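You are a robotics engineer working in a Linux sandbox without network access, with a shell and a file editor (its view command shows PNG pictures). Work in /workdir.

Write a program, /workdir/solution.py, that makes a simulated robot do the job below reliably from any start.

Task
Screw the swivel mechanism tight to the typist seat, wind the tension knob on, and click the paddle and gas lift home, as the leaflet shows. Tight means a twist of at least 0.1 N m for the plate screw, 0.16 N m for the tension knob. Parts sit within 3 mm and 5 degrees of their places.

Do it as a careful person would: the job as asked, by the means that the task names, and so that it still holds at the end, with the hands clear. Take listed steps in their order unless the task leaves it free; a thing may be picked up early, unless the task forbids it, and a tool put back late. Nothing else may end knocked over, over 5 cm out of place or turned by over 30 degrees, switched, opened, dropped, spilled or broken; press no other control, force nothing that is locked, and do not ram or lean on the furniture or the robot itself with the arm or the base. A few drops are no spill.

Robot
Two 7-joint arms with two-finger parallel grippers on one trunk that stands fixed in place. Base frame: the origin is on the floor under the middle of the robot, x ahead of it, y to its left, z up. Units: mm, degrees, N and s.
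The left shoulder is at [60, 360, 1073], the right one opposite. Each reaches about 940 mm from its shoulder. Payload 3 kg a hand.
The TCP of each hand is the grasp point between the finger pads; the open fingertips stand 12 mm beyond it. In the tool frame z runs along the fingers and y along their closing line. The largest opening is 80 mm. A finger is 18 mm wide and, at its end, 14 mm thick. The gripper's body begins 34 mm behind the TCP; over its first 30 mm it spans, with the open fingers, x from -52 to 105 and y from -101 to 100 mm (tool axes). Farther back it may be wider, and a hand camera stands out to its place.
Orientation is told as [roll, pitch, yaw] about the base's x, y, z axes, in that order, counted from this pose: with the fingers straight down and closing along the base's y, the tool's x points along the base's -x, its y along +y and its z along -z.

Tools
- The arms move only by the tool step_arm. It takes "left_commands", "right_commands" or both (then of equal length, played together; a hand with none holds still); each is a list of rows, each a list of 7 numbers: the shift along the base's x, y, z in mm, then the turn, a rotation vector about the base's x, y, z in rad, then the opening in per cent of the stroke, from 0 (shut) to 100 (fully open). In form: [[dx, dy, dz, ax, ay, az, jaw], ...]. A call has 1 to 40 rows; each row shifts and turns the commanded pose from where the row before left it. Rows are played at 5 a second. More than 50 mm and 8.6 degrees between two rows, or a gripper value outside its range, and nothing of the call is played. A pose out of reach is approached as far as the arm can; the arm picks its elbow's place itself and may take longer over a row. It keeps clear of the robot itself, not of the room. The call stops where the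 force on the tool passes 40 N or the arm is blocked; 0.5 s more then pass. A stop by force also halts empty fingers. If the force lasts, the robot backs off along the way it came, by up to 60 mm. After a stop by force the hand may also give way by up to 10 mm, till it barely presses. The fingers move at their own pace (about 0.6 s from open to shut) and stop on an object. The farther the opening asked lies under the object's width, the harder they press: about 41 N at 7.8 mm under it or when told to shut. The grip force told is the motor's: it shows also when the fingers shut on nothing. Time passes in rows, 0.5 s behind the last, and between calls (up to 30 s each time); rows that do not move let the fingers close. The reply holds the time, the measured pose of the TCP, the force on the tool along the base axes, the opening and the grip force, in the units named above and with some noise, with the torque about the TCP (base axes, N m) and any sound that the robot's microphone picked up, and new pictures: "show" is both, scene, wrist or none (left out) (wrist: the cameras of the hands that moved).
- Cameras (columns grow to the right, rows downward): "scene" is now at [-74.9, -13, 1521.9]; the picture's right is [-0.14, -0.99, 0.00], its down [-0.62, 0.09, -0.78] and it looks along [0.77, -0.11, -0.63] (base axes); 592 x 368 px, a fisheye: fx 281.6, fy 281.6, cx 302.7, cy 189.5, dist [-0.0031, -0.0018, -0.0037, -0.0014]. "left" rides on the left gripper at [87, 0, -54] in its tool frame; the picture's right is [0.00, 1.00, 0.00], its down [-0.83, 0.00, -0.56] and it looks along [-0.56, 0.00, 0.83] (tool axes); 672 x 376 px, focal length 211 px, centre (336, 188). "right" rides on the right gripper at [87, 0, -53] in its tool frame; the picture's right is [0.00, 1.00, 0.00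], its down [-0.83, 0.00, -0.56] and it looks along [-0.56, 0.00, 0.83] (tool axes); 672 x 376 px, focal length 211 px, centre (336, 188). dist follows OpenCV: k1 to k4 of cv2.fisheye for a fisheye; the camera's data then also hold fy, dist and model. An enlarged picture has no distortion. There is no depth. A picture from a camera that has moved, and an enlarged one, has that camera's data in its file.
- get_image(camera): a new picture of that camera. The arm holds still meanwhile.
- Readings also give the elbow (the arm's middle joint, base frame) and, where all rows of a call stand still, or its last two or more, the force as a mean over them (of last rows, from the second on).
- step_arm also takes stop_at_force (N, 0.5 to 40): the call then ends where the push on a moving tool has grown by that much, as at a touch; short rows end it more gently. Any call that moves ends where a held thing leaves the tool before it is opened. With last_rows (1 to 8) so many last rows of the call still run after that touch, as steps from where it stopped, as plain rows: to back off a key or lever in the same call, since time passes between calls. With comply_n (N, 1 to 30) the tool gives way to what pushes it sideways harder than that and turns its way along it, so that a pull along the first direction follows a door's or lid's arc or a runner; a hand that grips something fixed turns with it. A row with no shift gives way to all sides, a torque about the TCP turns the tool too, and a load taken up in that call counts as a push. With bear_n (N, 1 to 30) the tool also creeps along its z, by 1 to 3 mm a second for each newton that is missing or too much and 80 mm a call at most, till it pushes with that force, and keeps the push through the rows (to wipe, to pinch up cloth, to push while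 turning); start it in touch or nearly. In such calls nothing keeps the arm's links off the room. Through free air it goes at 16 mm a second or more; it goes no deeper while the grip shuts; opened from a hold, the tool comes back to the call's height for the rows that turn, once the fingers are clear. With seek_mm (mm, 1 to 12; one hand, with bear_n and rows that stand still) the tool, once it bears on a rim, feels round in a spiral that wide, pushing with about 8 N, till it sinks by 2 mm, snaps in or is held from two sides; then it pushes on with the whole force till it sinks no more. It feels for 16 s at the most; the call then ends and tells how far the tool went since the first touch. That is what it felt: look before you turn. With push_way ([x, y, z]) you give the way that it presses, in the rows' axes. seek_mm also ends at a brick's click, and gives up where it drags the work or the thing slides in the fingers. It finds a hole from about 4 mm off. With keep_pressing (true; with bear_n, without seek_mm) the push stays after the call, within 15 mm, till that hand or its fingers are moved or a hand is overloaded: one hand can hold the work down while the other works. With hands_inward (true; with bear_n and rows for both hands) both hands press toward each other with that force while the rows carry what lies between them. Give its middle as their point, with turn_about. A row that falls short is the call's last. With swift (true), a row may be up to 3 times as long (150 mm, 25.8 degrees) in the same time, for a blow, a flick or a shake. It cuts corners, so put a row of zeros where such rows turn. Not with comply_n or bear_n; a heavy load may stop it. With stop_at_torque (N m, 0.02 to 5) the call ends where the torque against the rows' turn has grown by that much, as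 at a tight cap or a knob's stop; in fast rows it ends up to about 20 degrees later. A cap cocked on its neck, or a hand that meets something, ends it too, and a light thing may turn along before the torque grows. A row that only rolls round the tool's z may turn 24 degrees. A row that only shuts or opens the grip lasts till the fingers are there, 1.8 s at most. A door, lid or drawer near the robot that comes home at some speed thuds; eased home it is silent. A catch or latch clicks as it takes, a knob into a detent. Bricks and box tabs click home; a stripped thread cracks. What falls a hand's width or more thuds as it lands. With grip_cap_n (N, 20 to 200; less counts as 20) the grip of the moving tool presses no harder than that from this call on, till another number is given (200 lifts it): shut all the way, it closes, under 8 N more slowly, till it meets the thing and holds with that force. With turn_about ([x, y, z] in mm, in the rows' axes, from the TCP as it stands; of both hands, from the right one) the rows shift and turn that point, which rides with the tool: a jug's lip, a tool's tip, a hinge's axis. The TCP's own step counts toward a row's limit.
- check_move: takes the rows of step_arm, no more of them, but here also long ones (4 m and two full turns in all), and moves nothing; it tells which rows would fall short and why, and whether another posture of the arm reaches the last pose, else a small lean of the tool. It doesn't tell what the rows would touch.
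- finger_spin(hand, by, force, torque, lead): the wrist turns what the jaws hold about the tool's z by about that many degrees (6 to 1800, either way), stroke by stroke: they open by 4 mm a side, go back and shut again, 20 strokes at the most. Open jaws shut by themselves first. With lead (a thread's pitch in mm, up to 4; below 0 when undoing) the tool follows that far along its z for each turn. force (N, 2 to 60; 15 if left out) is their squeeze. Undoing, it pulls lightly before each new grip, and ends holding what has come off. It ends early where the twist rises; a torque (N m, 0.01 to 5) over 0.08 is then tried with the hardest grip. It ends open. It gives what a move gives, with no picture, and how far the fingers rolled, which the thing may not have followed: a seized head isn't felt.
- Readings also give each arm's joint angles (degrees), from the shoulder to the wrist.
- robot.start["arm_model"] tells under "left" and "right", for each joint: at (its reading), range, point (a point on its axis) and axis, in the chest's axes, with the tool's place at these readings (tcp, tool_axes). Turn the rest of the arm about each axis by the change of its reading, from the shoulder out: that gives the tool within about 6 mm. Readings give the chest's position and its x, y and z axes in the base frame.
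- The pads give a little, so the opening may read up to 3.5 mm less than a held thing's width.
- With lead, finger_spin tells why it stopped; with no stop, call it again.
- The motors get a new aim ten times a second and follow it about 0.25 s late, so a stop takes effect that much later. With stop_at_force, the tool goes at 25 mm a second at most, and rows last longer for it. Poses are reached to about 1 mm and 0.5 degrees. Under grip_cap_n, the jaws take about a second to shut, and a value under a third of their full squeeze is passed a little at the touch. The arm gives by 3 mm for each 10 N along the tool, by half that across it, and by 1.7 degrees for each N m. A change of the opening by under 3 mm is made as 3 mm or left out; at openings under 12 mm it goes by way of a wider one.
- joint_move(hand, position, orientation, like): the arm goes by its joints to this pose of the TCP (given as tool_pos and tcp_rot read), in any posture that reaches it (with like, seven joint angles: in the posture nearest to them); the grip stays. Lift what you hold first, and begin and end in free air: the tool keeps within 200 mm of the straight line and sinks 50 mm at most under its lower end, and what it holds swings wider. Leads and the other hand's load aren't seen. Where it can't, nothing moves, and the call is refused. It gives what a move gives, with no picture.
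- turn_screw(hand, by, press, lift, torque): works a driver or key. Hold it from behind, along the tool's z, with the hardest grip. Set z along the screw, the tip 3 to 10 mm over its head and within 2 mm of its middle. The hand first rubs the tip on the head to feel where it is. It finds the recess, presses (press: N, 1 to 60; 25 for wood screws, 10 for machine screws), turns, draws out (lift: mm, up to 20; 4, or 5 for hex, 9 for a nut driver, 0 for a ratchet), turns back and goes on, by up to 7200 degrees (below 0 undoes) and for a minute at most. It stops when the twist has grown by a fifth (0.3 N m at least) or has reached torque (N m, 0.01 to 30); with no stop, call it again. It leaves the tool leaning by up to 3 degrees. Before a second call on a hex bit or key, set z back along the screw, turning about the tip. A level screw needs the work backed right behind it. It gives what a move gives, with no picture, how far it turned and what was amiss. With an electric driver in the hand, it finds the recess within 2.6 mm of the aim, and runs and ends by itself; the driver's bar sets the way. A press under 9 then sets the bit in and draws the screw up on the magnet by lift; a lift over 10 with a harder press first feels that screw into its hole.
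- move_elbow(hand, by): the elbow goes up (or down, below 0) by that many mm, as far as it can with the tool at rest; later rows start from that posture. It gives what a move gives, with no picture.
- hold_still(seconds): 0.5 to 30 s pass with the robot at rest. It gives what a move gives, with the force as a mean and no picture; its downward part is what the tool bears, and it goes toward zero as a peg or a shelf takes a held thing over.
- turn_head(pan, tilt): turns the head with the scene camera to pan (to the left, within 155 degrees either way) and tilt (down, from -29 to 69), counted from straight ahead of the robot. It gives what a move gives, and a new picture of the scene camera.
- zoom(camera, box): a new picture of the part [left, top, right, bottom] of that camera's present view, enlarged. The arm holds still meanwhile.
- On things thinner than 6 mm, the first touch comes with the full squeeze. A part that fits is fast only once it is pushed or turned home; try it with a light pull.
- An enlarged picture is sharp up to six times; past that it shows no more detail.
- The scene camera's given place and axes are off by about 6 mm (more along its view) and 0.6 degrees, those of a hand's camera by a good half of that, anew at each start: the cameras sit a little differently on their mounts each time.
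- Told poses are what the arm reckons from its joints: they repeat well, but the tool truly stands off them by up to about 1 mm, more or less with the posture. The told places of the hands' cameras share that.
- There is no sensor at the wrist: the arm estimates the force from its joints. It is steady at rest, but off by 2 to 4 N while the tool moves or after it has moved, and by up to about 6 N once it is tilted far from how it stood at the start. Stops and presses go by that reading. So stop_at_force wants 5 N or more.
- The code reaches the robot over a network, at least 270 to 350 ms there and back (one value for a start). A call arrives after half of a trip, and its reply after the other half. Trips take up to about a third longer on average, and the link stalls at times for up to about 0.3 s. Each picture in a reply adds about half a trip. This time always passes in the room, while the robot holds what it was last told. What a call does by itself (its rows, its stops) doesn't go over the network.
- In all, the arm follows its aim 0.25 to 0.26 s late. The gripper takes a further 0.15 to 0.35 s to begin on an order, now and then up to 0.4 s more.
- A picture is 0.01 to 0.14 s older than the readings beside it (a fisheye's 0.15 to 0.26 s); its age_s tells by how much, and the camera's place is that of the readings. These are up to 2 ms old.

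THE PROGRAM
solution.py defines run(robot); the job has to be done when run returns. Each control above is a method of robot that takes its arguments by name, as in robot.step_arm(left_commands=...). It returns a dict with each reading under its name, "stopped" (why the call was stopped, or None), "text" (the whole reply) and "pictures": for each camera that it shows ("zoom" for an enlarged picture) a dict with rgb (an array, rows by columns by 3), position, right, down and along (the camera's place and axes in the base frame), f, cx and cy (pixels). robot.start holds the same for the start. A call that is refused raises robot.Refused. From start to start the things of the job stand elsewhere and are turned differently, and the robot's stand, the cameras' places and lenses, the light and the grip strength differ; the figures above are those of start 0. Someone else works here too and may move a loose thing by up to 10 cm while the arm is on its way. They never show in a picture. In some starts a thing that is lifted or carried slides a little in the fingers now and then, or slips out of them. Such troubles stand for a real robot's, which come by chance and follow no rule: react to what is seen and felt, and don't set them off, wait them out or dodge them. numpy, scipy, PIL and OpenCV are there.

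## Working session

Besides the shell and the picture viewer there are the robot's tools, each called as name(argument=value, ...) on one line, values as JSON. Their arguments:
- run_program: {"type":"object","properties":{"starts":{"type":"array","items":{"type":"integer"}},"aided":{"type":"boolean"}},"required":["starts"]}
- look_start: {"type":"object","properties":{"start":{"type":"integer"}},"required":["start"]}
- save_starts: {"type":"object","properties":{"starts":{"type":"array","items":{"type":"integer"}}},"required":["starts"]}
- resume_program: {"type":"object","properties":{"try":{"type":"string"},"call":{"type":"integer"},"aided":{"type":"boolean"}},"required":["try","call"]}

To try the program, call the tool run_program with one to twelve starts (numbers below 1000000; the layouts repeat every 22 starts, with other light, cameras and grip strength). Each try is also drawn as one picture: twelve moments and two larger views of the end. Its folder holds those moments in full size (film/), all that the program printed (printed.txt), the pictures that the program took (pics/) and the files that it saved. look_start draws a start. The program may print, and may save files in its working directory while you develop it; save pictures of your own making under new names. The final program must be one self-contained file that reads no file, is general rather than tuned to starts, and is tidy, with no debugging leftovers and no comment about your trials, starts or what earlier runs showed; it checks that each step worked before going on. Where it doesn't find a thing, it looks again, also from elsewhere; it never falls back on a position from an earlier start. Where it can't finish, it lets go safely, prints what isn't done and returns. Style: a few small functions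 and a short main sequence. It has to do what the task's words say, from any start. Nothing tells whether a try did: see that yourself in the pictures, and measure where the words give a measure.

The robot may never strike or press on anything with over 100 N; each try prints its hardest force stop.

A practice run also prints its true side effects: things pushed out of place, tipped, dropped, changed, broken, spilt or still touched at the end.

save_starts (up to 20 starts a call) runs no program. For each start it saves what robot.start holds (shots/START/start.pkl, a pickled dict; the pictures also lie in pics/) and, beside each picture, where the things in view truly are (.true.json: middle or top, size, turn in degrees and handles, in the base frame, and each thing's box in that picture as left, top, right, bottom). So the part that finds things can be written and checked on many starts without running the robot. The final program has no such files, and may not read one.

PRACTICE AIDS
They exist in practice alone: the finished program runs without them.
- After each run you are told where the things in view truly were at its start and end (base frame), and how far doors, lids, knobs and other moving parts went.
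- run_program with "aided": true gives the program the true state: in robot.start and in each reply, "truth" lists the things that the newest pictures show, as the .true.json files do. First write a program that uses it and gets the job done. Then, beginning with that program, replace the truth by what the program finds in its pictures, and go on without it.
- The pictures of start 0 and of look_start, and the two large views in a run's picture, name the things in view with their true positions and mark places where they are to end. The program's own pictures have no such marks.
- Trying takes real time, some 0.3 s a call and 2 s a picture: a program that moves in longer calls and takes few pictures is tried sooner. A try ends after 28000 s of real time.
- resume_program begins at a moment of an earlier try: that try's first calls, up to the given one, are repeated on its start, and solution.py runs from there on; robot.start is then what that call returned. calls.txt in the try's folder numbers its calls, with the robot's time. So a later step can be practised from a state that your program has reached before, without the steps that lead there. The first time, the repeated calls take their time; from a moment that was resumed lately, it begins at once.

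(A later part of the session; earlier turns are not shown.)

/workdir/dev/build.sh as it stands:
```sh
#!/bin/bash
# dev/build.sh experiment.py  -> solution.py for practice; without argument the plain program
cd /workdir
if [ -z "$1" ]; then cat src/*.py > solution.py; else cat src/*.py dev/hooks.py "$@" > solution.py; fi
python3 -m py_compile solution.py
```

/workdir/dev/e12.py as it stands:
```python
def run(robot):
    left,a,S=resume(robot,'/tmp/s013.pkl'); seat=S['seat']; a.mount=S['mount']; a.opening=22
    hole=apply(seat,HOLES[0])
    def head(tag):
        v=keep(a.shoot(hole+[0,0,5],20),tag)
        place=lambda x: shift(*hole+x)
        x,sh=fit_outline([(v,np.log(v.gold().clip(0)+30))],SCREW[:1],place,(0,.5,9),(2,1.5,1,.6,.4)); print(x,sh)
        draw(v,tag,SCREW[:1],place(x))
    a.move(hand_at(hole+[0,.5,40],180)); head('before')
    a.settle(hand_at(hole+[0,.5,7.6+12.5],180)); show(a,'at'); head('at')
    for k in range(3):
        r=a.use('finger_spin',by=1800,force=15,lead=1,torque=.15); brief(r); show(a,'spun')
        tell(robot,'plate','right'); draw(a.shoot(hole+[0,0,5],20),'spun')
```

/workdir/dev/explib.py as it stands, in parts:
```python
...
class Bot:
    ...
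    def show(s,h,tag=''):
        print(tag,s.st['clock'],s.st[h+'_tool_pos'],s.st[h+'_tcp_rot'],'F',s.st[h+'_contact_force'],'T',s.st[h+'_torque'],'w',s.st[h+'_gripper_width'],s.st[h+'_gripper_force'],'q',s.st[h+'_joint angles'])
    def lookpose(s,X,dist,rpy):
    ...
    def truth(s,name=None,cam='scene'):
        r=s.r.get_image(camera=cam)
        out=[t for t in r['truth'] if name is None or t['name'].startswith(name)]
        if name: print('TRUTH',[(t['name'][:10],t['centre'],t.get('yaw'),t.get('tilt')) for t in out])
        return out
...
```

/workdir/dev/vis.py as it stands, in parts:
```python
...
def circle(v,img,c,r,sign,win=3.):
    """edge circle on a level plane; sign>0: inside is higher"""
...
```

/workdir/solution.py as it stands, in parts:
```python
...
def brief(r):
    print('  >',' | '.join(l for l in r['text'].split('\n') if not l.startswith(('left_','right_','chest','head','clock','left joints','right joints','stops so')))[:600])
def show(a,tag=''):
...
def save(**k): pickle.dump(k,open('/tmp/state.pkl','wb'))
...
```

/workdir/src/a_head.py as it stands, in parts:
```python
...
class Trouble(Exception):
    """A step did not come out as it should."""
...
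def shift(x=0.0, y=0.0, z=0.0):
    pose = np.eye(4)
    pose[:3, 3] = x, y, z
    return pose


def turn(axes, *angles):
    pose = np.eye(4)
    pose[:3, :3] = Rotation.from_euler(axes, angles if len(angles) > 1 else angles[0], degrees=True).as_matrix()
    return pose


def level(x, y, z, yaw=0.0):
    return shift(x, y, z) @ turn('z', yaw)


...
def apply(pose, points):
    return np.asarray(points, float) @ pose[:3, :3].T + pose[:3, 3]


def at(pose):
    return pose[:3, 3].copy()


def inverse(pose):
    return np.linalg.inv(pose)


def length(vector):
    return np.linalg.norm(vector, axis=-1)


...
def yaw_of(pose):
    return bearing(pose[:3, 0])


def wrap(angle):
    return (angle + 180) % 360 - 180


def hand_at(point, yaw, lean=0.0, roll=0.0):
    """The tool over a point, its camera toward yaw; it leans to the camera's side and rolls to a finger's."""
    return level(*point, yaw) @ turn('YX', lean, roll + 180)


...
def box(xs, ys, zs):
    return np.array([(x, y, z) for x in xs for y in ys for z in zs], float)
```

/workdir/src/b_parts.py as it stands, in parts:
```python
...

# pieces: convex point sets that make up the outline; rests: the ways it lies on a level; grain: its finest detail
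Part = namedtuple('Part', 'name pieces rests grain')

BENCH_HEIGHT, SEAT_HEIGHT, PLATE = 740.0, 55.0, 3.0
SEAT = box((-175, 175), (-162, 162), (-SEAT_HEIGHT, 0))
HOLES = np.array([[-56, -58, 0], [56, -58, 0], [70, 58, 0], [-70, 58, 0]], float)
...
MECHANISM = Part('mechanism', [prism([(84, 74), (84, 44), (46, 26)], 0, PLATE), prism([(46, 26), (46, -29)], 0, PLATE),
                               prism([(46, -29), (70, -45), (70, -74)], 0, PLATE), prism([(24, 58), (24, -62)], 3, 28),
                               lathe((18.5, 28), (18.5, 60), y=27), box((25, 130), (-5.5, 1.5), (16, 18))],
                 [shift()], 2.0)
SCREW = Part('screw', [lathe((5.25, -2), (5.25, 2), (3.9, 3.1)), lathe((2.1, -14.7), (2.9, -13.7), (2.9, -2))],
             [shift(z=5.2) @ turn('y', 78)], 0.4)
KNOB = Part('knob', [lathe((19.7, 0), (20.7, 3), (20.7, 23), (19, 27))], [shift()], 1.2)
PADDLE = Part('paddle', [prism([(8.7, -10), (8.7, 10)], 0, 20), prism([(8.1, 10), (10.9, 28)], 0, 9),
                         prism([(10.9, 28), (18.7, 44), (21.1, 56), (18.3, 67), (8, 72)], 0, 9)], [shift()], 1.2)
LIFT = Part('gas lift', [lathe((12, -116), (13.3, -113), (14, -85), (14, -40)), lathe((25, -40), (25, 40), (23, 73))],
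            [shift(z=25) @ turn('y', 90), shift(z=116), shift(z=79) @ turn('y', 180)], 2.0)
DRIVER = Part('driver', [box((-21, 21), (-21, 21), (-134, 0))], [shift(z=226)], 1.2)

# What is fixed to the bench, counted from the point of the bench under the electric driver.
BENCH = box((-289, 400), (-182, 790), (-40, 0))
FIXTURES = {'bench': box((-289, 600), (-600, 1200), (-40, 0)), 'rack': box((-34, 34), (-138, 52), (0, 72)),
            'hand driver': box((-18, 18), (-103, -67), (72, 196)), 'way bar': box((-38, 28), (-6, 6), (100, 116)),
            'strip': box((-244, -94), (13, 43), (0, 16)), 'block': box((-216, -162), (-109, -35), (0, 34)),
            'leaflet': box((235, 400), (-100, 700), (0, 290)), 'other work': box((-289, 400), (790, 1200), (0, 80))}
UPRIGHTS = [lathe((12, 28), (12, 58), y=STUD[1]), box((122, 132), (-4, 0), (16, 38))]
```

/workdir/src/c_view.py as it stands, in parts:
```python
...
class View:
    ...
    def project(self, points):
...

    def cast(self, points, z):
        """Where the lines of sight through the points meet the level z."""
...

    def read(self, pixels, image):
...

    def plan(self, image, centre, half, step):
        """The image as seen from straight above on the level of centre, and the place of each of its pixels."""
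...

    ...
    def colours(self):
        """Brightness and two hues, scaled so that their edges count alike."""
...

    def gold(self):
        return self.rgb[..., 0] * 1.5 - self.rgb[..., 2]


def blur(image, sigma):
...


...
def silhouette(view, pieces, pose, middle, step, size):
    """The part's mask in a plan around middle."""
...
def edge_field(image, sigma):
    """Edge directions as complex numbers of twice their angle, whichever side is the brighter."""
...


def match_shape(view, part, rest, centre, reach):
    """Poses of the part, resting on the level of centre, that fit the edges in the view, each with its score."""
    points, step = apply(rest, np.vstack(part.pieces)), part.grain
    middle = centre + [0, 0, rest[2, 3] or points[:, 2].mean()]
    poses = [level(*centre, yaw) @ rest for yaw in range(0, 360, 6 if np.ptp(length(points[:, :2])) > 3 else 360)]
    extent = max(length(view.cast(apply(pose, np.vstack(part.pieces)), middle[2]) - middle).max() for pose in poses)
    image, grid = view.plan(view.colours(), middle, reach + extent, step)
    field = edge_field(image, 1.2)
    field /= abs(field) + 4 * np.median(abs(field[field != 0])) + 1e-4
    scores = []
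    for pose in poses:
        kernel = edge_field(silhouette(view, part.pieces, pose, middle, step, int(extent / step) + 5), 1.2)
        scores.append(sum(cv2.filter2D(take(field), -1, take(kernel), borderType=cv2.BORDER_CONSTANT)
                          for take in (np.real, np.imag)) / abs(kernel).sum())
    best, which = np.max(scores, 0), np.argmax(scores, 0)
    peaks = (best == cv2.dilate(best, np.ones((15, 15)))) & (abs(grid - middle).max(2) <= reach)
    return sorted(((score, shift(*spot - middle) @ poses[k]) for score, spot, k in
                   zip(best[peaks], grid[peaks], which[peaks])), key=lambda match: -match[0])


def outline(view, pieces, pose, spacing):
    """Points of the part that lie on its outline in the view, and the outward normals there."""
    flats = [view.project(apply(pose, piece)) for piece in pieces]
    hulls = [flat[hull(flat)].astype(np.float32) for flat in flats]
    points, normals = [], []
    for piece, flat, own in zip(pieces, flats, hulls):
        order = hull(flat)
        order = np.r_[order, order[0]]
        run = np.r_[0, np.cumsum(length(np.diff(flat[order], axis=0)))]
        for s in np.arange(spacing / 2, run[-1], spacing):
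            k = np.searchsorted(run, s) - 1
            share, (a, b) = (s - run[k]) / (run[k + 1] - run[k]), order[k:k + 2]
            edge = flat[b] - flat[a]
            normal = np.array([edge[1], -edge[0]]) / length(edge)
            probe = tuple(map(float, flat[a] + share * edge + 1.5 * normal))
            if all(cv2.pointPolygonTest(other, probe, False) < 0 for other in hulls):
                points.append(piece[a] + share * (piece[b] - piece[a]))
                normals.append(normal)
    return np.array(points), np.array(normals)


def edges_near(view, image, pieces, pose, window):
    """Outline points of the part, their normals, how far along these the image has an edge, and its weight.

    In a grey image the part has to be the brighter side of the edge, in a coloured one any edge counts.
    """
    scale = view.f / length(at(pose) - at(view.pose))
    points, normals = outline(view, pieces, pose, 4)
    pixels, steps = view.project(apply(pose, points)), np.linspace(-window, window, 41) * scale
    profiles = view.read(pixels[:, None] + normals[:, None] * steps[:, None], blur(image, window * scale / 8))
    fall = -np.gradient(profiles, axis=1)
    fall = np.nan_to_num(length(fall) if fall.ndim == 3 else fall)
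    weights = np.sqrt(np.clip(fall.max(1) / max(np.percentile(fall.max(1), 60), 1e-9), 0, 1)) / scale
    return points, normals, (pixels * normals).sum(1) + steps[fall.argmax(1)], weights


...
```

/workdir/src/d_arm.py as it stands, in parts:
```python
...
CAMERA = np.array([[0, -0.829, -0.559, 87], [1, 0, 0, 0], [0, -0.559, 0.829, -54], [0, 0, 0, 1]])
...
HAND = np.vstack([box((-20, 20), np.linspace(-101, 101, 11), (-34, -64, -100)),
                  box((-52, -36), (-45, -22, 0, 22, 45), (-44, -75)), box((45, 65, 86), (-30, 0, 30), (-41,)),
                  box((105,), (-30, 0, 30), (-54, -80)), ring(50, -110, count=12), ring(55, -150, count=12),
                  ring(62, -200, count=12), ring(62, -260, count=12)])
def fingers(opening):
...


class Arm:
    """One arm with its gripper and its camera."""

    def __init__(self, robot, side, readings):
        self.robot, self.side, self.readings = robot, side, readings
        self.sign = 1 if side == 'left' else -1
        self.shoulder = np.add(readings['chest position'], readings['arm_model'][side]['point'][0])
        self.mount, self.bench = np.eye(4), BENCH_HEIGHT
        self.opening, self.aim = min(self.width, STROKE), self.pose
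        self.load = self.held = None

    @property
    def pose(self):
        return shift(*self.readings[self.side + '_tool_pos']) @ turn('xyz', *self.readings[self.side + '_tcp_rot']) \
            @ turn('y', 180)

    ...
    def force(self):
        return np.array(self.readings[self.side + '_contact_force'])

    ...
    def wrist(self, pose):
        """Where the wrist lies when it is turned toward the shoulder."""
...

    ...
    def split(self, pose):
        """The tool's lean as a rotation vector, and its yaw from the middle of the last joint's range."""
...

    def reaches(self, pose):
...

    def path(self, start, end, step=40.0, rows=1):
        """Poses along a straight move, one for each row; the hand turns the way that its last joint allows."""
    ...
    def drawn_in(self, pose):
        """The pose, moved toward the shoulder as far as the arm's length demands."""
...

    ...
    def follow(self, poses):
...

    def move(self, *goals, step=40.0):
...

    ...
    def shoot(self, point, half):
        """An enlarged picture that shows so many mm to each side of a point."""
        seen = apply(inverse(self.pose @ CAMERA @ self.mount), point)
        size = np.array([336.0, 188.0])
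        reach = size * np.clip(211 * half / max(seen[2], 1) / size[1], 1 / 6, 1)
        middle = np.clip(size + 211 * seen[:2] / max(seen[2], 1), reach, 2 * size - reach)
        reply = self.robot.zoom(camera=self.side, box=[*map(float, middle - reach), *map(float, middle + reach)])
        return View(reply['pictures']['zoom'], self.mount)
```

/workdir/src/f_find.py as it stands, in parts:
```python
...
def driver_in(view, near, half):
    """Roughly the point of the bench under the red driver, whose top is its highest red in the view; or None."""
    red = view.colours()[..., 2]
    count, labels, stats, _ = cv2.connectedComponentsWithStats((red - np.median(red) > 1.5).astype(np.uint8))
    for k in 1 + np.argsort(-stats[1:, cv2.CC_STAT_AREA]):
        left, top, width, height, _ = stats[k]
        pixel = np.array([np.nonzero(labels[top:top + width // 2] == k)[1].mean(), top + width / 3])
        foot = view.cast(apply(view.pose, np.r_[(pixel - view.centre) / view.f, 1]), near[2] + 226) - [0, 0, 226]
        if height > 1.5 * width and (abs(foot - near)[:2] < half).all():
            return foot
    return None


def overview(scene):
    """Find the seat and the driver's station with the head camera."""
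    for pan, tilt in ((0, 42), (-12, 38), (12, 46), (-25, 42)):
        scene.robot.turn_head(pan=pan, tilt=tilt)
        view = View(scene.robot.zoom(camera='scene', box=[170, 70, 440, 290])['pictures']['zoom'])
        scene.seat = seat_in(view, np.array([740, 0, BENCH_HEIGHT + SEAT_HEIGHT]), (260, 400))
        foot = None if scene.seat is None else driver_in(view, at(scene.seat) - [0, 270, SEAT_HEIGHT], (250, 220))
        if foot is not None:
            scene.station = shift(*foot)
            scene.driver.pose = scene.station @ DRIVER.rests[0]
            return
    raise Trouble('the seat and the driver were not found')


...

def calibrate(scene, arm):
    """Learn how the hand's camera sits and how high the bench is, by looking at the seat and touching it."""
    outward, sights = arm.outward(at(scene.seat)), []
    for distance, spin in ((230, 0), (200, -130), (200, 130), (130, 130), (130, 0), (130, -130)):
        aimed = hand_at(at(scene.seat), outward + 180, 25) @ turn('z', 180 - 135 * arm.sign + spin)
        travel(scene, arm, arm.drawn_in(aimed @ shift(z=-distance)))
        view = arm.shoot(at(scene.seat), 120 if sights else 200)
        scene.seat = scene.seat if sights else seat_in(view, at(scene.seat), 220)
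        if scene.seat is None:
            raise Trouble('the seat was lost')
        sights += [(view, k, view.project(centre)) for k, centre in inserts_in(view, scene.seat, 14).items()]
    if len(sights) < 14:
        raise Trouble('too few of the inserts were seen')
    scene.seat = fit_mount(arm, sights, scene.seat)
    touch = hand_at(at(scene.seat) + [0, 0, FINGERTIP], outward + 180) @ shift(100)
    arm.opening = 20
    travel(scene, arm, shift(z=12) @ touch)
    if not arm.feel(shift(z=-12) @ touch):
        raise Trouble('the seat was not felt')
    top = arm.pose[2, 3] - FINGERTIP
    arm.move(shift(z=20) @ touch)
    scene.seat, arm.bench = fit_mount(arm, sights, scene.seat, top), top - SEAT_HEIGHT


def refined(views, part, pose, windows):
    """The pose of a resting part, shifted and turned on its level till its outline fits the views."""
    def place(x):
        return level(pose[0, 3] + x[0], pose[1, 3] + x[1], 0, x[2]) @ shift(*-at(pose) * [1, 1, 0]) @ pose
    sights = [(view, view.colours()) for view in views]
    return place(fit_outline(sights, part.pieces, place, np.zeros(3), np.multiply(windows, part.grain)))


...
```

View /workdir/my/a.png

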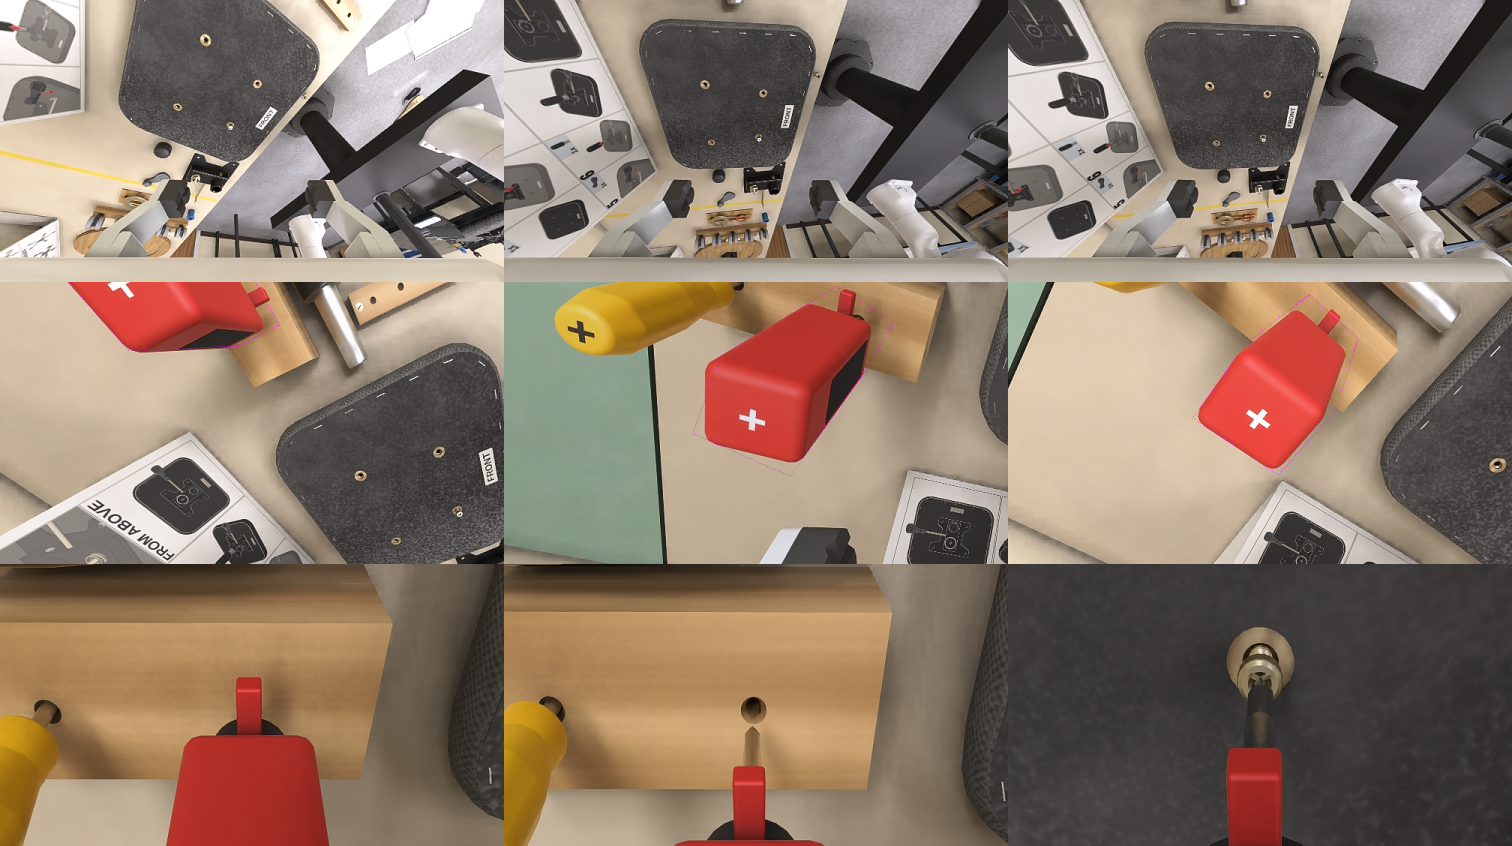

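```bash
cd /workdir && python3 - <<'E'
import re
p='src/b_parts.py'; s=open(p).read()
s=s.replace("""# pieces: convex point sets that make up the outline; rests: the ways it lies on a level; grain: its finest detail
Part = namedtuple('Part', 'name pieces rests grain')""","""# pieces: convex point sets that make up its outline; rests: the ways it lies on a level;
# grain: its finest detail; sure: the share of its outline that a picture has to show
Part = namedtuple('Part', 'name pieces rests grain sure')""")
s=s.replace("SEAT = box((-175, 175), (-162, 162), (-SEAT_HEIGHT, 0))","SEAT = box((-175, 175), (-162, 162), (-SEAT_HEIGHT, -MARGIN))")
s=s.replace("BENCH_HEIGHT, SEAT_HEIGHT, PLATE = 740.0, 55.0, 3.0","# The hands keep MARGIN from all things; the tops of the bench and the seat are drawn that much too low.\nBENCH_HEIGHT, SEAT_HEIGHT, PLATE, MARGIN = 740.0, 55.0, 3.0, 4.0")
s=s.replace("[shift()], 2.0)","[shift()], 2.0, 0.5)").replace("turn('y', 78)], 0.4)","turn('y', 78)], 0.4, 0.62)")
s=s.replace("(19, 27))], [shift()], 1.2)","(19, 27))], [shift()], 1.2, 0.68)").replace("0, 9)], [shift()], 1.2)","0, 9)],\n              [shift()], 1.2, 0.68)")
s=s.replace("turn('y', 180)], 2.0)","turn('y', 180)], 2.0, 0.5)").replace("[shift(z=226)], 1.2)","[shift(z=226)], 1.2, 0.5)")
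s=s.replace("BENCH = box((-289, 400), (-182, 790), (-40, 0))","BENCH = box((-289, 235), (-182, 790), (-40, 0))").replace("(-600, 1200), (-40, 0))","(-600, 1200), (-40, -MARGIN))")
open(p,'w').write(s)

p='src/c_view.py'; s=open(p).read()
a=s.index('def match_shape'); b=s.index('def outline')
s=s[:a]+'''def match_shape(view, part, poses, reach):
    """Scores and poses, the best first, that fit the edges in the view; the poses given slide on their level."""
    points, step = np.vstack(part.pieces), part.grain
    middle = np.array([*at(poses[0])[:2], apply(poses[0], points)[:, 2].mean()])
    size = int(max(length(view.cast(apply(pose, points), middle[2]) - middle).max() for pose in poses) / step) + 5
    image, grid = view.plan(view.colours(), middle, reach + min(size, 200) * step, step)
    field = edge_field(image, 1.2)
    if size > 200 or not field.any():
        return []
    field /= abs(field) + 4 * np.median(abs(field[field != 0])) + 1e-4
    scores = []
    for pose in poses:
        kernel = edge_field(silhouette(view, part.pieces, pose, middle, step, size), 1.2)
        scores.append(sum(cv2.filter2D(take(field), -1, take(kernel), borderType=cv2.BORDER_CONSTANT)
                          for take in (np.real, np.imag)) / abs(kernel).sum())
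    best, which = np.max(scores, 0), np.argmax(scores, 0)
    peaks = (best == cv2.dilate(best, np.ones((15, 15)))) & (abs(grid - middle).max(2) <= reach) & (best > 0.2)
    return sorted(((score, shift(*spot - middle) @ poses[k]) for score, spot, k in
                   zip(best[peaks], grid[peaks], which[peaks])), key=lambda match: -match[0])


'''+s[b:]
s=s.replace('''    def gold(self):
''','''    def red(self):
        hue = self.colours()[..., 2]
        return (hue - np.median(hue) > 1.5).astype(np.uint8)

    def gold(self):
''')
open(p,'w').write(s)

p='src/a_head.py'; s=open(p).read()
s=s.replace('''def hand_at(''','''def spun(pose, yaw):
    """The pose, turned about the upright through its origin."""
    return level(*at(pose), yaw) @ shift(*-at(pose)) @ pose


def hand_at(''')
open(p,'w').write(s)
E
cat > src/e_scene.py <<'E'


# ---------------------------------------------------------------- the workplace, and moving about in it

def solid(pose, points, rounding=0.0):
    """The box around some points, with its upright edges rounded."""
    half = np.ptp(points, axis=0) / 2
    return inverse(pose @ shift(*points.min(0) + half)), half, min(rounding, *half[:2])


def gap(solids, points):
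    """How far each point is from the nearest solid."""
    inward, half, rounding = (np.array(each)[:, None] for each in zip(*solids))
    beyond = abs(np.atleast_2d(points) @ inward[:, 0, :3, :3].transpose(0, 2, 1) + inward[..., :3, 3]) - half
    flat = beyond[..., :2] + rounding[..., None]
    return np.maximum(length(np.maximum(flat, 0)) + np.minimum(flat.max(-1), 0) - rounding, beyond[..., 2]).min(0)


class Thing:
    """A part, and where it was last seen or put."""

    def __init__(self, part, pose=None):
        self.part, self.pose, self.fitted = part, pose, False

    def solids(self):
        pieces = self.part.pieces + (UPRIGHTS if self.part is MECHANISM else [])
        return [solid(self.pose, piece, 99 * (len(piece) > 30)) for piece in pieces]


class Scene:
    """The two arms and all that is known of the things around them."""

    def __init__(self, robot):
        readings = dict(robot.start)
        self.robot, self.seat, self.station = robot, None, None
        self.arms = self.left, self.right = Arm(robot, 'left', readings), Arm(robot, 'right', readings)
        self.mechanism, self.knob, self.paddle, self.lift, self.driver = map(
            Thing, (MECHANISM, KNOB, PADDLE, LIFT, DRIVER))
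        self.screws = [Thing(SCREW) for _ in HOLES]

    def things(self):
        loads = [arm.load for arm in self.arms]
        return [thing for thing in (self.mechanism, self.knob, self.paddle, self.lift, self.driver, *self.screws)
                if thing.pose is not None and thing not in loads]

    def solids(self, *but):
        solids = [solid(self.station, points) for name, points in FIXTURES.items() if name not in but]
        solids += [] if 'seat' in but else [solid(self.seat, SEAT, 60)]
        return solids + [each for thing in self.things() if thing not in but for each in thing.solids()]

    def nearer(self, point):
        return self.left if point[1] > 0 else self.right

    def inside(self, point):
        """How far a point is inside the outline of the seat, and inside that of the bench."""
        return [-gap([solid(pose, outline * [1, 1, 99] + [0, 0, 999], rounding)], point)[0]
                for pose, outline, rounding in ((self.seat, SEAT, 60), (self.station, BENCH, 0))]

    def floor(self, arm, point):
        """The point of the bench, or of the seat's top, under a point."""
        return np.array([*point[:2], arm.bench + SEAT_HEIGHT * (self.inside(point)[0] > 0)])


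def room(solids, arm, pose, opening=None):
    """The least gap between the solids and the hand with its load, if it stood at the pose."""
    points = [fingers(arm.opening if opening is None else opening)]
    points += [apply(arm.held, piece) for piece in arm.load.part.pieces] if arm.load else []
    return min(gap(solids, apply(pose, np.vstack(points))).min(), gap(solids, apply(pose, HAND)).min() - 4,
               gap(solids, arm.wrist(pose))[0] - 70)


def free(solids, arm, pose, opening=None):
    """Whether the hand can come down on the pose."""
    return arm.reaches(pose) and all(room(solids, arm, arm.drawn_in(shift(z=rise) @ pose), opening) > MARGIN
                                     for rise in (0, 25, 60, 120))


def cross(scene, arm, goal):
    """Go up, across and down to the goal, no higher than the things in between demand."""
    solids = scene.solids()
    for height in max(arm.aim[2, 3], goal[2, 3]) + np.arange(0, 420, 15):
        start, end = (shift(z=height - pose[2, 3]) @ pose for pose in (arm.aim, goal))
        across = [arm.drawn_in(pose) for pose in [start] + arm.path(start, end, 25)]
        if all(room(solids, arm, pose) > 15 for pose in across):
            return arm.follow(arm.path(arm.aim, across[0]) + across[1:] + arm.path(across[-1], goal))
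    raise Trouble(f'no free way for the {arm.side} hand')


def park(scene, arm):
    if length(at(arm.aim) - at(arm.home)) > 20:
        cross(scene, arm, arm.home)


def travel(scene, arm, goal):
    """Take the other hand out of the way, and go to the goal."""
    park(scene, scene.right if arm is scene.left else scene.left)
    cross(scene, arm, goal)


def look(scene, arm, point, half, slant=0.0, side=0.0):
    """A picture of so many mm around a point, from above or at a slant from one side."""
    solids, options, wanted = scene.solids(), [], apply(turn('yz', slant, side), [0, 0, 1])
    for yaw, lean, off, farther in product(range(0, 360, 30), range(-45, 46, 15), (-16, -8, 0), (0, 60, 150)):
        camera = hand_at((0, 0, 0), yaw, lean) @ CAMERA
        back = -(camera @ turn('x', -off))[:3, 2]
        pose = hand_at(point + (130 + 1.3 * half + farther) * back - at(camera), yaw, lean)
        turning = abs(wrap(yaw - yaw_of(arm.aim)))
        options.append((60 * length(back - wanted) + 0.03 * turning + 0.1 * abs(lean) + 0.2 * farther, pose))
    for _, pose in sorted(options, key=lambda option: option[0]):
        if free(solids, arm, pose) and room(solids, arm, pose) > 15:
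            travel(scene, arm, pose)
            return arm.shoot(point, half)
    raise Trouble(f'the {arm.side} hand finds no place to look from')
E
python3 - <<'E'
p='/workdir/src/d_arm.py'; s=open(p).read()
s=s.replace("""        self.load = self.held = None
""","""        self.home, self.load, self.held = hand_at((350, 450 * self.sign, 1150), 180), None, None
""")
open(p,'w').write(s)

p='/workdir/src/f_find.py'; s=open(p).read()
s=s.replace("""    red = view.colours()[..., 2]
    count, labels, stats, _ = cv2.connectedComponentsWithStats((red - np.median(red) > 1.5).astype(np.uint8))
""","""    _, labels, stats, _ = cv2.connectedComponentsWithStats(view.red())
""")
s=s.replace('''def overview(scene):''','''def cross_in(view, z):
    """The middle of the white cross on the driver's red top, or None."""
    _, labels, stats, middles = cv2.connectedComponentsWithStats(1 - view.red(), connectivity=4)
    light, areas = view.light(), stats[:, cv2.CC_STAT_AREA] * ((view.pose[2, 3] - z) / view.f) ** 2
    for k in np.nonzero((areas > 15) & (areas < 150))[0]:
        if light[labels == k].mean() > np.median(light[labels == 0]) + 0.3:
            return view.cast(apply(view.pose, np.r_[(middles[k] + 0.5 - view.centre) / view.f, 1]), z)
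    return None


def overview(scene):''')
s=s.replace("""            scene.station = shift(*foot)
            scene.driver.pose""","""            scene.station = shift(*foot + [27, 0, 0])
            scene.driver.pose""")
s=s[:s.index('def refined')]+'''def find_driver(scene):
    arm = scene.right
    for slant, side in ((0, 0), (20, 180), (20, 90)):
        top = cross_in(look(scene, arm, at(scene.driver.pose), 70, slant, side), arm.bench + DRIVER.rests[0][2, 3])
        if top is not None:
            scene.driver.pose, scene.station = shift(*top), shift(*top[:2], arm.bench)
            return
    raise Trouble('the driver was not found')


def extent(part):
    return length(np.vstack(part.pieces)).max()


def refined(view, part, pose):
    """The pose of a resting part, shifted and turned on its level till its outline fits the view."""
    def place(x):
        return shift(*x[:2]) @ spun(pose, x[2])
    return place(fit_outline(view, part.pieces, place, np.zeros(3), np.multiply((4, 2, 1), part.grain)))


def matches(scene, arm, view, thing, near, reach):
    """Scores and poses at which the thing may rest near a point, clear of the other things."""
    part, solids, found = thing.part, scene.solids(thing), []
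    for rest in part.rests:
        upright = length(apply(rest, np.vstack(part.pieces))[:, :2]).max() < 26 and part is not SCREW
        poses = [level(*near, yaw) @ rest for yaw in range(0, 360, 360 if upright else 6)]
        found += [(score, pose) for score, pose in match_shape(view, part, poses, reach)[:12]
                  if gap(solids, at(pose)) > 0 and abs(scene.floor(arm, at(pose))[2] - near[2]) < 9
                  and max(scene.inside(at(pose))) > -3]
    return sorted(found, key=lambda match: -match[0])


def inspect(scene, arm, thing, point):
    """Look closely whether the thing rests at a point, and note its pose if so."""
    near, reach = scene.floor(arm, point), 15 + extent(thing.part) / 4
    for slant in (0, 20):
        view = look(scene, arm, near, reach + extent(thing.part), slant, yaw_of(arm.aim) + 120)
        for score, pose in matches(scene, arm, view, thing, near, reach)[:1]:
            if score > thing.part.sure:
                thing.pose = refined(view, thing.part, pose)
                return True
    return False


def search(scene, arm, things, near, radius):
    """Look for like things, piece by piece outward from a point; what isn't seen from above is sought at a slant."""
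    part = things[0].part
    half, missing = min(188 * part.grain, 230), list(things)
    steps = np.arange(-5, 6) * 1.2 * half
    tiles = sorted((near + [x, y, 0] for x in steps for y in steps if np.hypot(x, y) < radius),
                   key=lambda tile: length(tile - near))
    for (slant, side), tile in product(((0, 0), (25, 180), (25, -90)), tiles):
        on_seat, on_bench = scene.inside(tile)
        levels = [arm.bench] * (on_seat < half / 2 and on_bench > -half / 2)
        levels += [arm.bench + SEAT_HEIGHT] * (on_seat > -half / 2 and things[0].pose is not None)
        for z in levels if length(tile - arm.shoulder) < 1050 else ():
            tile = np.array([*tile[:2], z])
            view = look(scene, arm, tile, half, slant, side)
            for score, pose in matches(scene, arm, view, missing[0], tile, 1.2 * half)[:4]:
                if score > part.sure - 0.1 and inspect(scene, arm, missing[0], at(pose)):
                    missing.pop(0)
                    if not missing:
                        return True
    return False


def find(scene, arm, thing):
    """Look at the thing where it was; if it has gone from there, search around."""
    last = at(thing.pose)
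    if not (inspect(scene, arm, thing, last) or search(scene, arm, [thing], last, 300)):
        raise Trouble(f'the {thing.part.name} was not found')


def survey(scene):
    """Find all that the job needs."""
    for arm in scene.arms:
        arm.move(shift(z=max(arm.home[2, 3] - arm.aim[2, 3], 0)) @ arm.aim, arm.home)
    overview(scene)
    calibrate(scene, scene.left)
    for thing, ahead in ((scene.mechanism, -130), (scene.knob, 50), (scene.paddle, 50)):
        search(scene, scene.left, [thing], apply(scene.station, [ahead, 580, 0]), 450)
    calibrate(scene, scene.right)
    find_driver(scene)
    search(scene, scene.right, [scene.lift], apply(scene.station, [-170, -100, 0]), 300)
    search(scene, scene.right, scene.screws, apply(scene.station, [-165, -10, 0]), 450)
'''
open(p,'w').write(s)

p='/workdir/src/c_view.py'; s=open(p).read()
a=s.index('def edges_near')
s=s[:a]+'''def edges_near(view, pieces, pose, window):
    """Outline points of the part, their normals, how far along these the view has an edge, and its weight."""
    scale = view.f / length(at(pose) - at(view.pose))
    points, normals = outline(view, pieces, pose, 4)
    pixels, steps = view.project(apply(pose, points)), np.linspace(-window, window, 41) * scale
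    profiles = view.read(pixels[:, None] + normals[:, None] * steps[:, None], blur(view.colours(), window * scale / 8))
    fall = np.nan_to_num(length(np.gradient(profiles, axis=1)))
    weights = np.sqrt(np.clip(fall.max(1) / max(np.percentile(fall.max(1), 60), 1e-9), 0, 1)) / scale
    return points, normals, (pixels * normals).sum(1) + steps[fall.argmax(1)], weights


def fit_outline(view, pieces, place, guess, windows, stiffness=0.02):
    """The x at which the part's pose place(x) fits the edges in the view best."""
    x = guess
    for window in windows:
        points, normals, found, weights = edges_near(view, pieces, place(x), window)

        def misses(x):
            return np.r_[((view.project(apply(place(x), points)) * normals).sum(1) - found) * weights,
                         stiffness * (x - guess)]
        x = least_squares(misses, x, loss='cauchy', f_scale=window / 5).x
    return x
'''
open(p,'w').write(s)
E
cat > dev/hooks.py <<'E'


# ======== dev hooks
import pickle, os, sys, time, traceback
from PIL import Image
np.set_printoptions(precision=1, suppress=True, linewidth=220)
TRUE={}; SHOTS=[0]; VERBOSE=[1]
def say(*a):
    if VERBOSE[0]: print(*a,flush=True)
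class Proxy:
    def __init__(s,robot,n=0): s.robot,s.n,s.start,s.Refused,s.truth=robot,n,robot.start,robot.Refused,[]
    def __getattr__(s,name):
        f=getattr(s.robot,name)
        def g(**k):
            s.n+=1; r=f(**k); s.last=r
            if name in('zoom','get_image','turn_head'): s.truth=r.get('truth',[])
            extra=' | '.join(l for l in r['text'].split('\n') if l.startswith(('heard','stopped','fingers','strokes','sank','seek','went')))
            if r.get('stopped') or 'heard' in extra or name=='finger_spin' or 'seek_mm' in k: say(f'   #{s.n} {name} >',brief(r))
            return r
        return g
def brief(r):
    return ' | '.join(l for l in r['text'].split('\n') if not l.startswith(('left_','right_','chest','head','clock','left joints','right joints','stops so','truth')))[:330]
_shoot=Arm.shoot
def shoot(self,point,half):
    v=_shoot(self,point,half); v.truth=self.robot.truth; v.n=self.robot.n
    os.makedirs('v',exist_ok=True)
    pickle.dump(dict(rgb=v.rgb.astype(np.uint8),f=v.f,centre=v.centre,told=v.told,pose=v.pose,point=point,half=half,tcp=self.pose,held=self.held,width=self.width,side=self.side,bench=self.bench,truth=v.truth,by=[f.name for f in traceback.extract_stack()[-5:-1]]),open(f'v/{v.n:04d}.pkl','wb'))
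    return v
Arm.shoot=shoot
def draw(view,name,pieces=None,pose=None,marks=()):
    im=view.rgb.astype(np.uint8).copy()
    if pieces is not None:
        for u in view.project(apply(pose,outline(view,pieces,pose,5)[0])): cv2.circle(im,(int(u[0]),int(u[1])),0,(255,0,255),-1)
    for m in marks:
        u=view.project(m); cv2.drawMarker(im,(int(u[0]),int(u[1])),(0,255,0),cv2.MARKER_CROSS,9)
    Image.fromarray(im).save(f'd{view.n:04d}_{name}.png')
def true(scene,name,near=None,cam=None):
    if cam: scene.robot.get_image(camera=cam)
    T=[t for t in scene.robot.truth if name in t['name']]
    if near is not None: T=sorted(T,key=lambda t:length(np.array(t['centre'])-near))[:1]
    return [(t['centre'],t.get('yaw'),t.get('tilt')) for t in T]
def pp(pose): return 'None' if pose is None else f'{at(pose)} y{yaw_of(pose):.1f}'
def show(a,tag=''):
    r=a.readings; h=a.side
    say(tag,'#',a.robot.n,r['clock'],r[h+'_tool_pos'],r[h+'_tcp_rot'],'F',r[h+'_contact_force'],'w',a.width,'q',[int(q) for q in r[h+'_joint angles']])
PARTS={p.name:p for p in (MECHANISM,SCREW,KNOB,PADDLE,LIFT,DRIVER)}
def allthings(scene): return [scene.mechanism,scene.knob,scene.paddle,scene.lift,scene.driver,*scene.screws]
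def checkpoint(scene,name):
    T=allthings(scene)
    S=dict(n=scene.robot.n,scene={k:v for k,v in vars(scene).items() if isinstance(v,(np.ndarray,int,float,set))},things=[{k:v for k,v in vars(t).items() if k!='part'} for t in T],
           arms=[dict({k:v for k,v in vars(a).items() if k not in('robot','readings','load')},load=T.index(a.load) if a.load else None) for a in scene.arms],readings={k:v for k,v in scene.left.readings.items() if k not in('pictures','truth')})
    pickle.dump(S,open(f'ck_{name}.pkl','wb')); say('CHECKPOINT',name,'call',S['n'],'clock',scene.left.readings['clock'])
def restore(robot,path):
    S=pickle.load(open(path,'rb')); p=Proxy(robot,S['n']); p.start=S['readings']; scene=Scene(p); vars(scene).update(S['scene']); T=allthings(scene)
    for t,d in zip(T,S['things']): vars(t).update(d)
    for a,d in zip(scene.arms,S['arms']): vars(a).update(d); a.load=None if d['load'] is None else T[d['load']]
    return scene
def wrapf(name,after):
    f=globals()[name]
    def g(*a,**k):
        r=f(*a,**k); after(r,*a,**k); return r
    globals()[name]=g
wrapf('overview',lambda r,s:say('overview',pp(s.seat),at(s.station)))
wrapf('calibrate',lambda r,s,a:say('calibrate',a.side,at(a.mount),Rotation.from_matrix(a.mount[:3,:3]).as_rotvec(degrees=True).round(2).tolist(),pp(s.seat),true(s,'seat')))
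wrapf('find_driver',lambda r,s:say('driver',at(s.station),true(s,'electric')))
wrapf('matches',lambda r,s,a,v,t,near,reach:VERBOSE[0]>1 and say('  matches',v.n,t.part.name,near[:2].round(),[(round(float(c),2),*at(p)[:2].round().tolist()) for c,p in r[:3]]))
wrapf('inspect',lambda r,s,a,t,p:say(' inspect',s.robot.n,t.part.name,r,pp(t.pose) if r else p,true(s,t.part.name,p)))
E
cat > dev/x1.py <<'E'
def run(robot):
    scene=Scene(Proxy(robot)); VERBOSE[0]=2
    survey(scene); checkpoint(scene,'survey')
E
dev/build.sh dev/x1.py
```

```text
(no output)
```

run_program(starts=[5,10], aided=true)

```text
start 5: the program crashed; ended at 54 s after 19 calls; force stops 0; side effects: none; picture: runs/022_start5/film.png
truly, at the start (base frame, mm): typist seat middle [731.0, 9.0, 767.0], turned -90.0 degrees; swivel mechanism middle [675.0, 309.0, 770.0], turned 88.0 degrees; plate screw middle [533.0, -99.0, 744.0], turned -14.0 degrees; plate screw middle [550.0, -60.0, 744.0], turned 91.0 degrees; plate screw middle [648.0, -421.0, 744.0], turned -150.0 degrees; plate screw middle [726.0, -280.0, 744.0], turned 167.0 degrees; tension knob middle [801.0, 301.0, 754.0], turned -42.0 degrees; lever paddle middle [885.0, 331.0, 750.0], turned -180.0 degrees; short gas lift middle [547.0, -404.0, 765.0], turned 89.0 degrees; electric cross screwdriver middle [805.0, -263.0, 899.0], turned -90.0 degrees; way bar (green end pushed in: it drives in; red: o middle [800.0, -263.0, 848.0], slid to 5.0 (shut -5.0, open 5.0); cross screwdriver middle [805.0, -348.0, 841.0], turned -90.0 degrees; electric cross screwdriver shaft middle [806.0, -263.0, 795.0], turned to -0.0 degrees (shut 0.0, open 360.0)
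truly, at the end (base frame, mm): typist seat middle [731.0, 9.0, 767.0], turned -90.0 degrees; swivel mechanism middle [675.0, 309.0, 770.0], turned 88.0 degrees; plate screw middle [533.0, -99.0, 744.0], turned -14.0 degrees; plate screw middle [550.0, -60.0, 744.0], turned 91.0 degrees; plate screw middle [648.0, -421.0, 744.0], turned -150.0 degrees; plate screw middle [726.0, -280.0, 744.0], turned 167.0 degrees; tension knob middle [801.0, 301.0, 754.0], turned -42.0 degrees; lever paddle middle [885.0, 331.0, 750.0], turned -180.0 degrees; short gas lift middle [547.0, -404.0, 765.0], turned 89.0 degrees; way bar (green end pushed in: it drives in; red: o middle [800.0, -263.0, 848.0], slid to 5.0 (shut -5.0, open 5.0); electric cross screwdriver shaft middle [806.0, -263.0, 795.0], turned to -0.0 degrees (shut 0.0, open 360.0); electric cross screwdriver middle [805.0, -263.0, 899.0], turned -90.0 degrees; leaflet middle [1065.0, 10.0, 873.0], turned -90.0 degrees; cross screwdriver middle [805.0, -348.0, 841.0], turned -90.0 degrees
truly, parts that move: way bar (green end pushed in: it drives in; red: o slides from -5 (shut) to 5 (open) mm: 5 at the start, 5 to 5 on the way, 5 at the end; electric cross screwdriver shaft turns from 0 (shut) to 360 (open) degrees: -0 at the start, -0 to -0 on the way, -0 at the end
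overview [739.5  17.  795. ] y-91.5 [ 815.2 -252.5  740. ]
   #18 step_arm > stopped in row 17 (left hand): the force on the tool changed by as much as was asked; the commanded pose now lies on the row's line, as far along as the tool got
calibrate left [3.2 3.8 2.5] [0.48, -0.02, -0.06] [729.   11.1 794. ] y-90.1 [([731.0, 9.0, 767.0], -90.0, 0)]
Traceback (most recent call last):
  File "solution.py", line 848, in run
    survey(scene); checkpoint(scene,'survey')
    ~~~~~~^^^^^^^
  File "solution.py", line 774, in survey
    search(scene, scene.left, [thing], apply(scene.station, [ahead, 580, 0]), 450)
    ~~~~~~^^^^^^^^^^^^^^^^^^^^^^^^^^^^^^^^^^^^^^^^^^^^^^^^^^^^^^^^^^^^^^^^^^^^^^^^
  File "solution.py", line 747, in search
    levels = [arm.bench] * (on_seat < half / 2 and on_bench > -half / 2)
             ~~~~~~~~~~~~^~~~~~~~~~~~~~~~~~~~~~~~~~~~~~~~~~~~~~~~~~~~~~~
TypeError: can't multiply sequence by non-int of type 'numpy.bool'

start 10: the program crashed; ended at 51 s after 19 calls; force stops 0; side effects: none; picture: runs/022_start10/film.png
truly, at the start (base frame, mm): typist seat middle [712.0, 141.0, 767.0], turned -92.0 degrees; swivel mechanism middle [717.0, 454.0, 770.0], turned -96.0 degrees; plate screw middle [680.0, -199.0, 744.0], turned 59.0 degrees; plate screw middle [569.0, -81.0, 744.0], turned -149.0 degrees; plate screw middle [520.0, -197.0, 744.0], turned -174.0 degrees; plate screw middle [539.0, -155.0, 744.0], turned -58.0 degrees; tension knob middle [945.0, 364.0, 754.0], turned -154.0 degrees; lever paddle middle [921.0, 464.0, 750.0], turned -139.0 degrees; short gas lift middle [566.0, -311.0, 765.0], turned -49.0 degrees; electric cross screwdriver middle [805.0, -163.0, 899.0], turned -90.0 degrees; cross screwdriver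 middle [805.0, -248.0, 841.0], turned -90.0 degrees; way bar (green end pushed in: it drives in; red: o middle [800.0, -163.0, 848.0], slid to 5.0 (shut -5.0, open 5.0); electric cross screwdriver shaft middle [806.0, -163.0, 795.0], turned to -0.0 degrees (shut 0.0, open 360.0)
truly, at the end (base frame, mm): typist seat middle [712.0, 141.0, 767.0], turned -92.0 degrees; swivel mechanism middle [717.0, 454.0, 770.0], turned -96.0 degrees; plate screw middle [680.0, -199.0, 744.0], turned 59.0 degrees; plate screw middle [569.0, -81.0, 744.0], turned -149.0 degrees; plate screw middle [520.0, -197.0, 744.0], turned -174.0 degrees; plate screw middle [539.0, -155.0, 744.0], turned -58.0 degrees; tension knob middle [945.0, 364.0, 754.0], turned -154.0 degrees; lever paddle middle [921.0, 464.0, 750.0], turned -139.0 degrees; short gas lift middle [566.0, -311.0, 765.0], turned -49.0 degrees; way bar (green end pushed in: it drives in; red: o middle [800.0, -163.0, 848.0], slid to 5.0 (shut -5.0, open 5.0); leaflet middle [998.0, 71.0, 873.0], turned -89.0 degrees; electric cross screwdriver shaft middle [806.0, -163.0, 795.0], turned to -0.0 degrees (shut 0.0, open 360.0); electric cross screwdriver middle [805.0, -163.0, 899.0], turned -90.0 degrees
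truly, parts that move: way bar (green end pushed in: it drives in; red: o slides from -5 (shut) to 5 (open) mm: 5 at the start, 5 to 5 on the way, 5 at the end; electric cross screwdriver shaft turns from 0 (shut) to 360 (open) degrees: -0 at the start, -0 to -0 on the way, -0 at the end
overview [700.5 141.5 795. ] y-93.0 [ 809.  -156.8  740. ]
   #18 step_arm > stopped in row 19 (left hand): the force on the tool changed by as much as was asked; the commanded pose now lies on the row's line, as far along as the tool got
calibrate left [-0.1  0.7  3.7] [0.16, -0.33, 0.05] [712.3 140.3 794.3] y-92.3 [([712.0, 141.0, 767.0], -92.0, 0)]
Traceback (most recent call last):
  File "solution.py", line 848, in run
    survey(scene); checkpoint(scene,'survey')
    ~~~~~~^^^^^^^
  File "solution.py", line 774, in survey
    search(scene, scene.left, [thing], apply(scene.station, [ahead, 580, 0]), 450)
    ~~~~~~^^^^^^^^^^^^^^^^^^^^^^^^^^^^^^^^^^^^^^^^^^^^^^^^^^^^^^^^^^^^^^^^^^^^^^^^
  File "solution.py", line 747, in search
    levels = [arm.bench] * (on_seat < half / 2 and on_bench > -half / 2)
             ~~~~~~~~~~~~^~~~~~~~~~~~~~~~~~~~~~~~~~~~~~~~~~~~~~~~~~~~~~~
TypeError: can't multiply sequence by non-int of type 'numpy.bool'
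```

```bash
cd /workdir && python3 - <<'E'
p='/workdir/src/f_find.py'; s=open(p).read()
s=s.replace("""        levels = [arm.bench] * (on_seat < half / 2 and on_bench > -half / 2)
        levels += [arm.bench + SEAT_HEIGHT] * (on_seat > -half / 2 and things[0].pose is not None)
""","""        levels = [arm.bench] if on_seat < half / 2 and on_bench > -half / 2 else []
        levels += [arm.bench + SEAT_HEIGHT] if on_seat > -half / 2 and things[0].pose is not None else []
""")
open(p,'w').write(s)
E
dev/build.sh dev/x1.py
```

```text
(no output)
```

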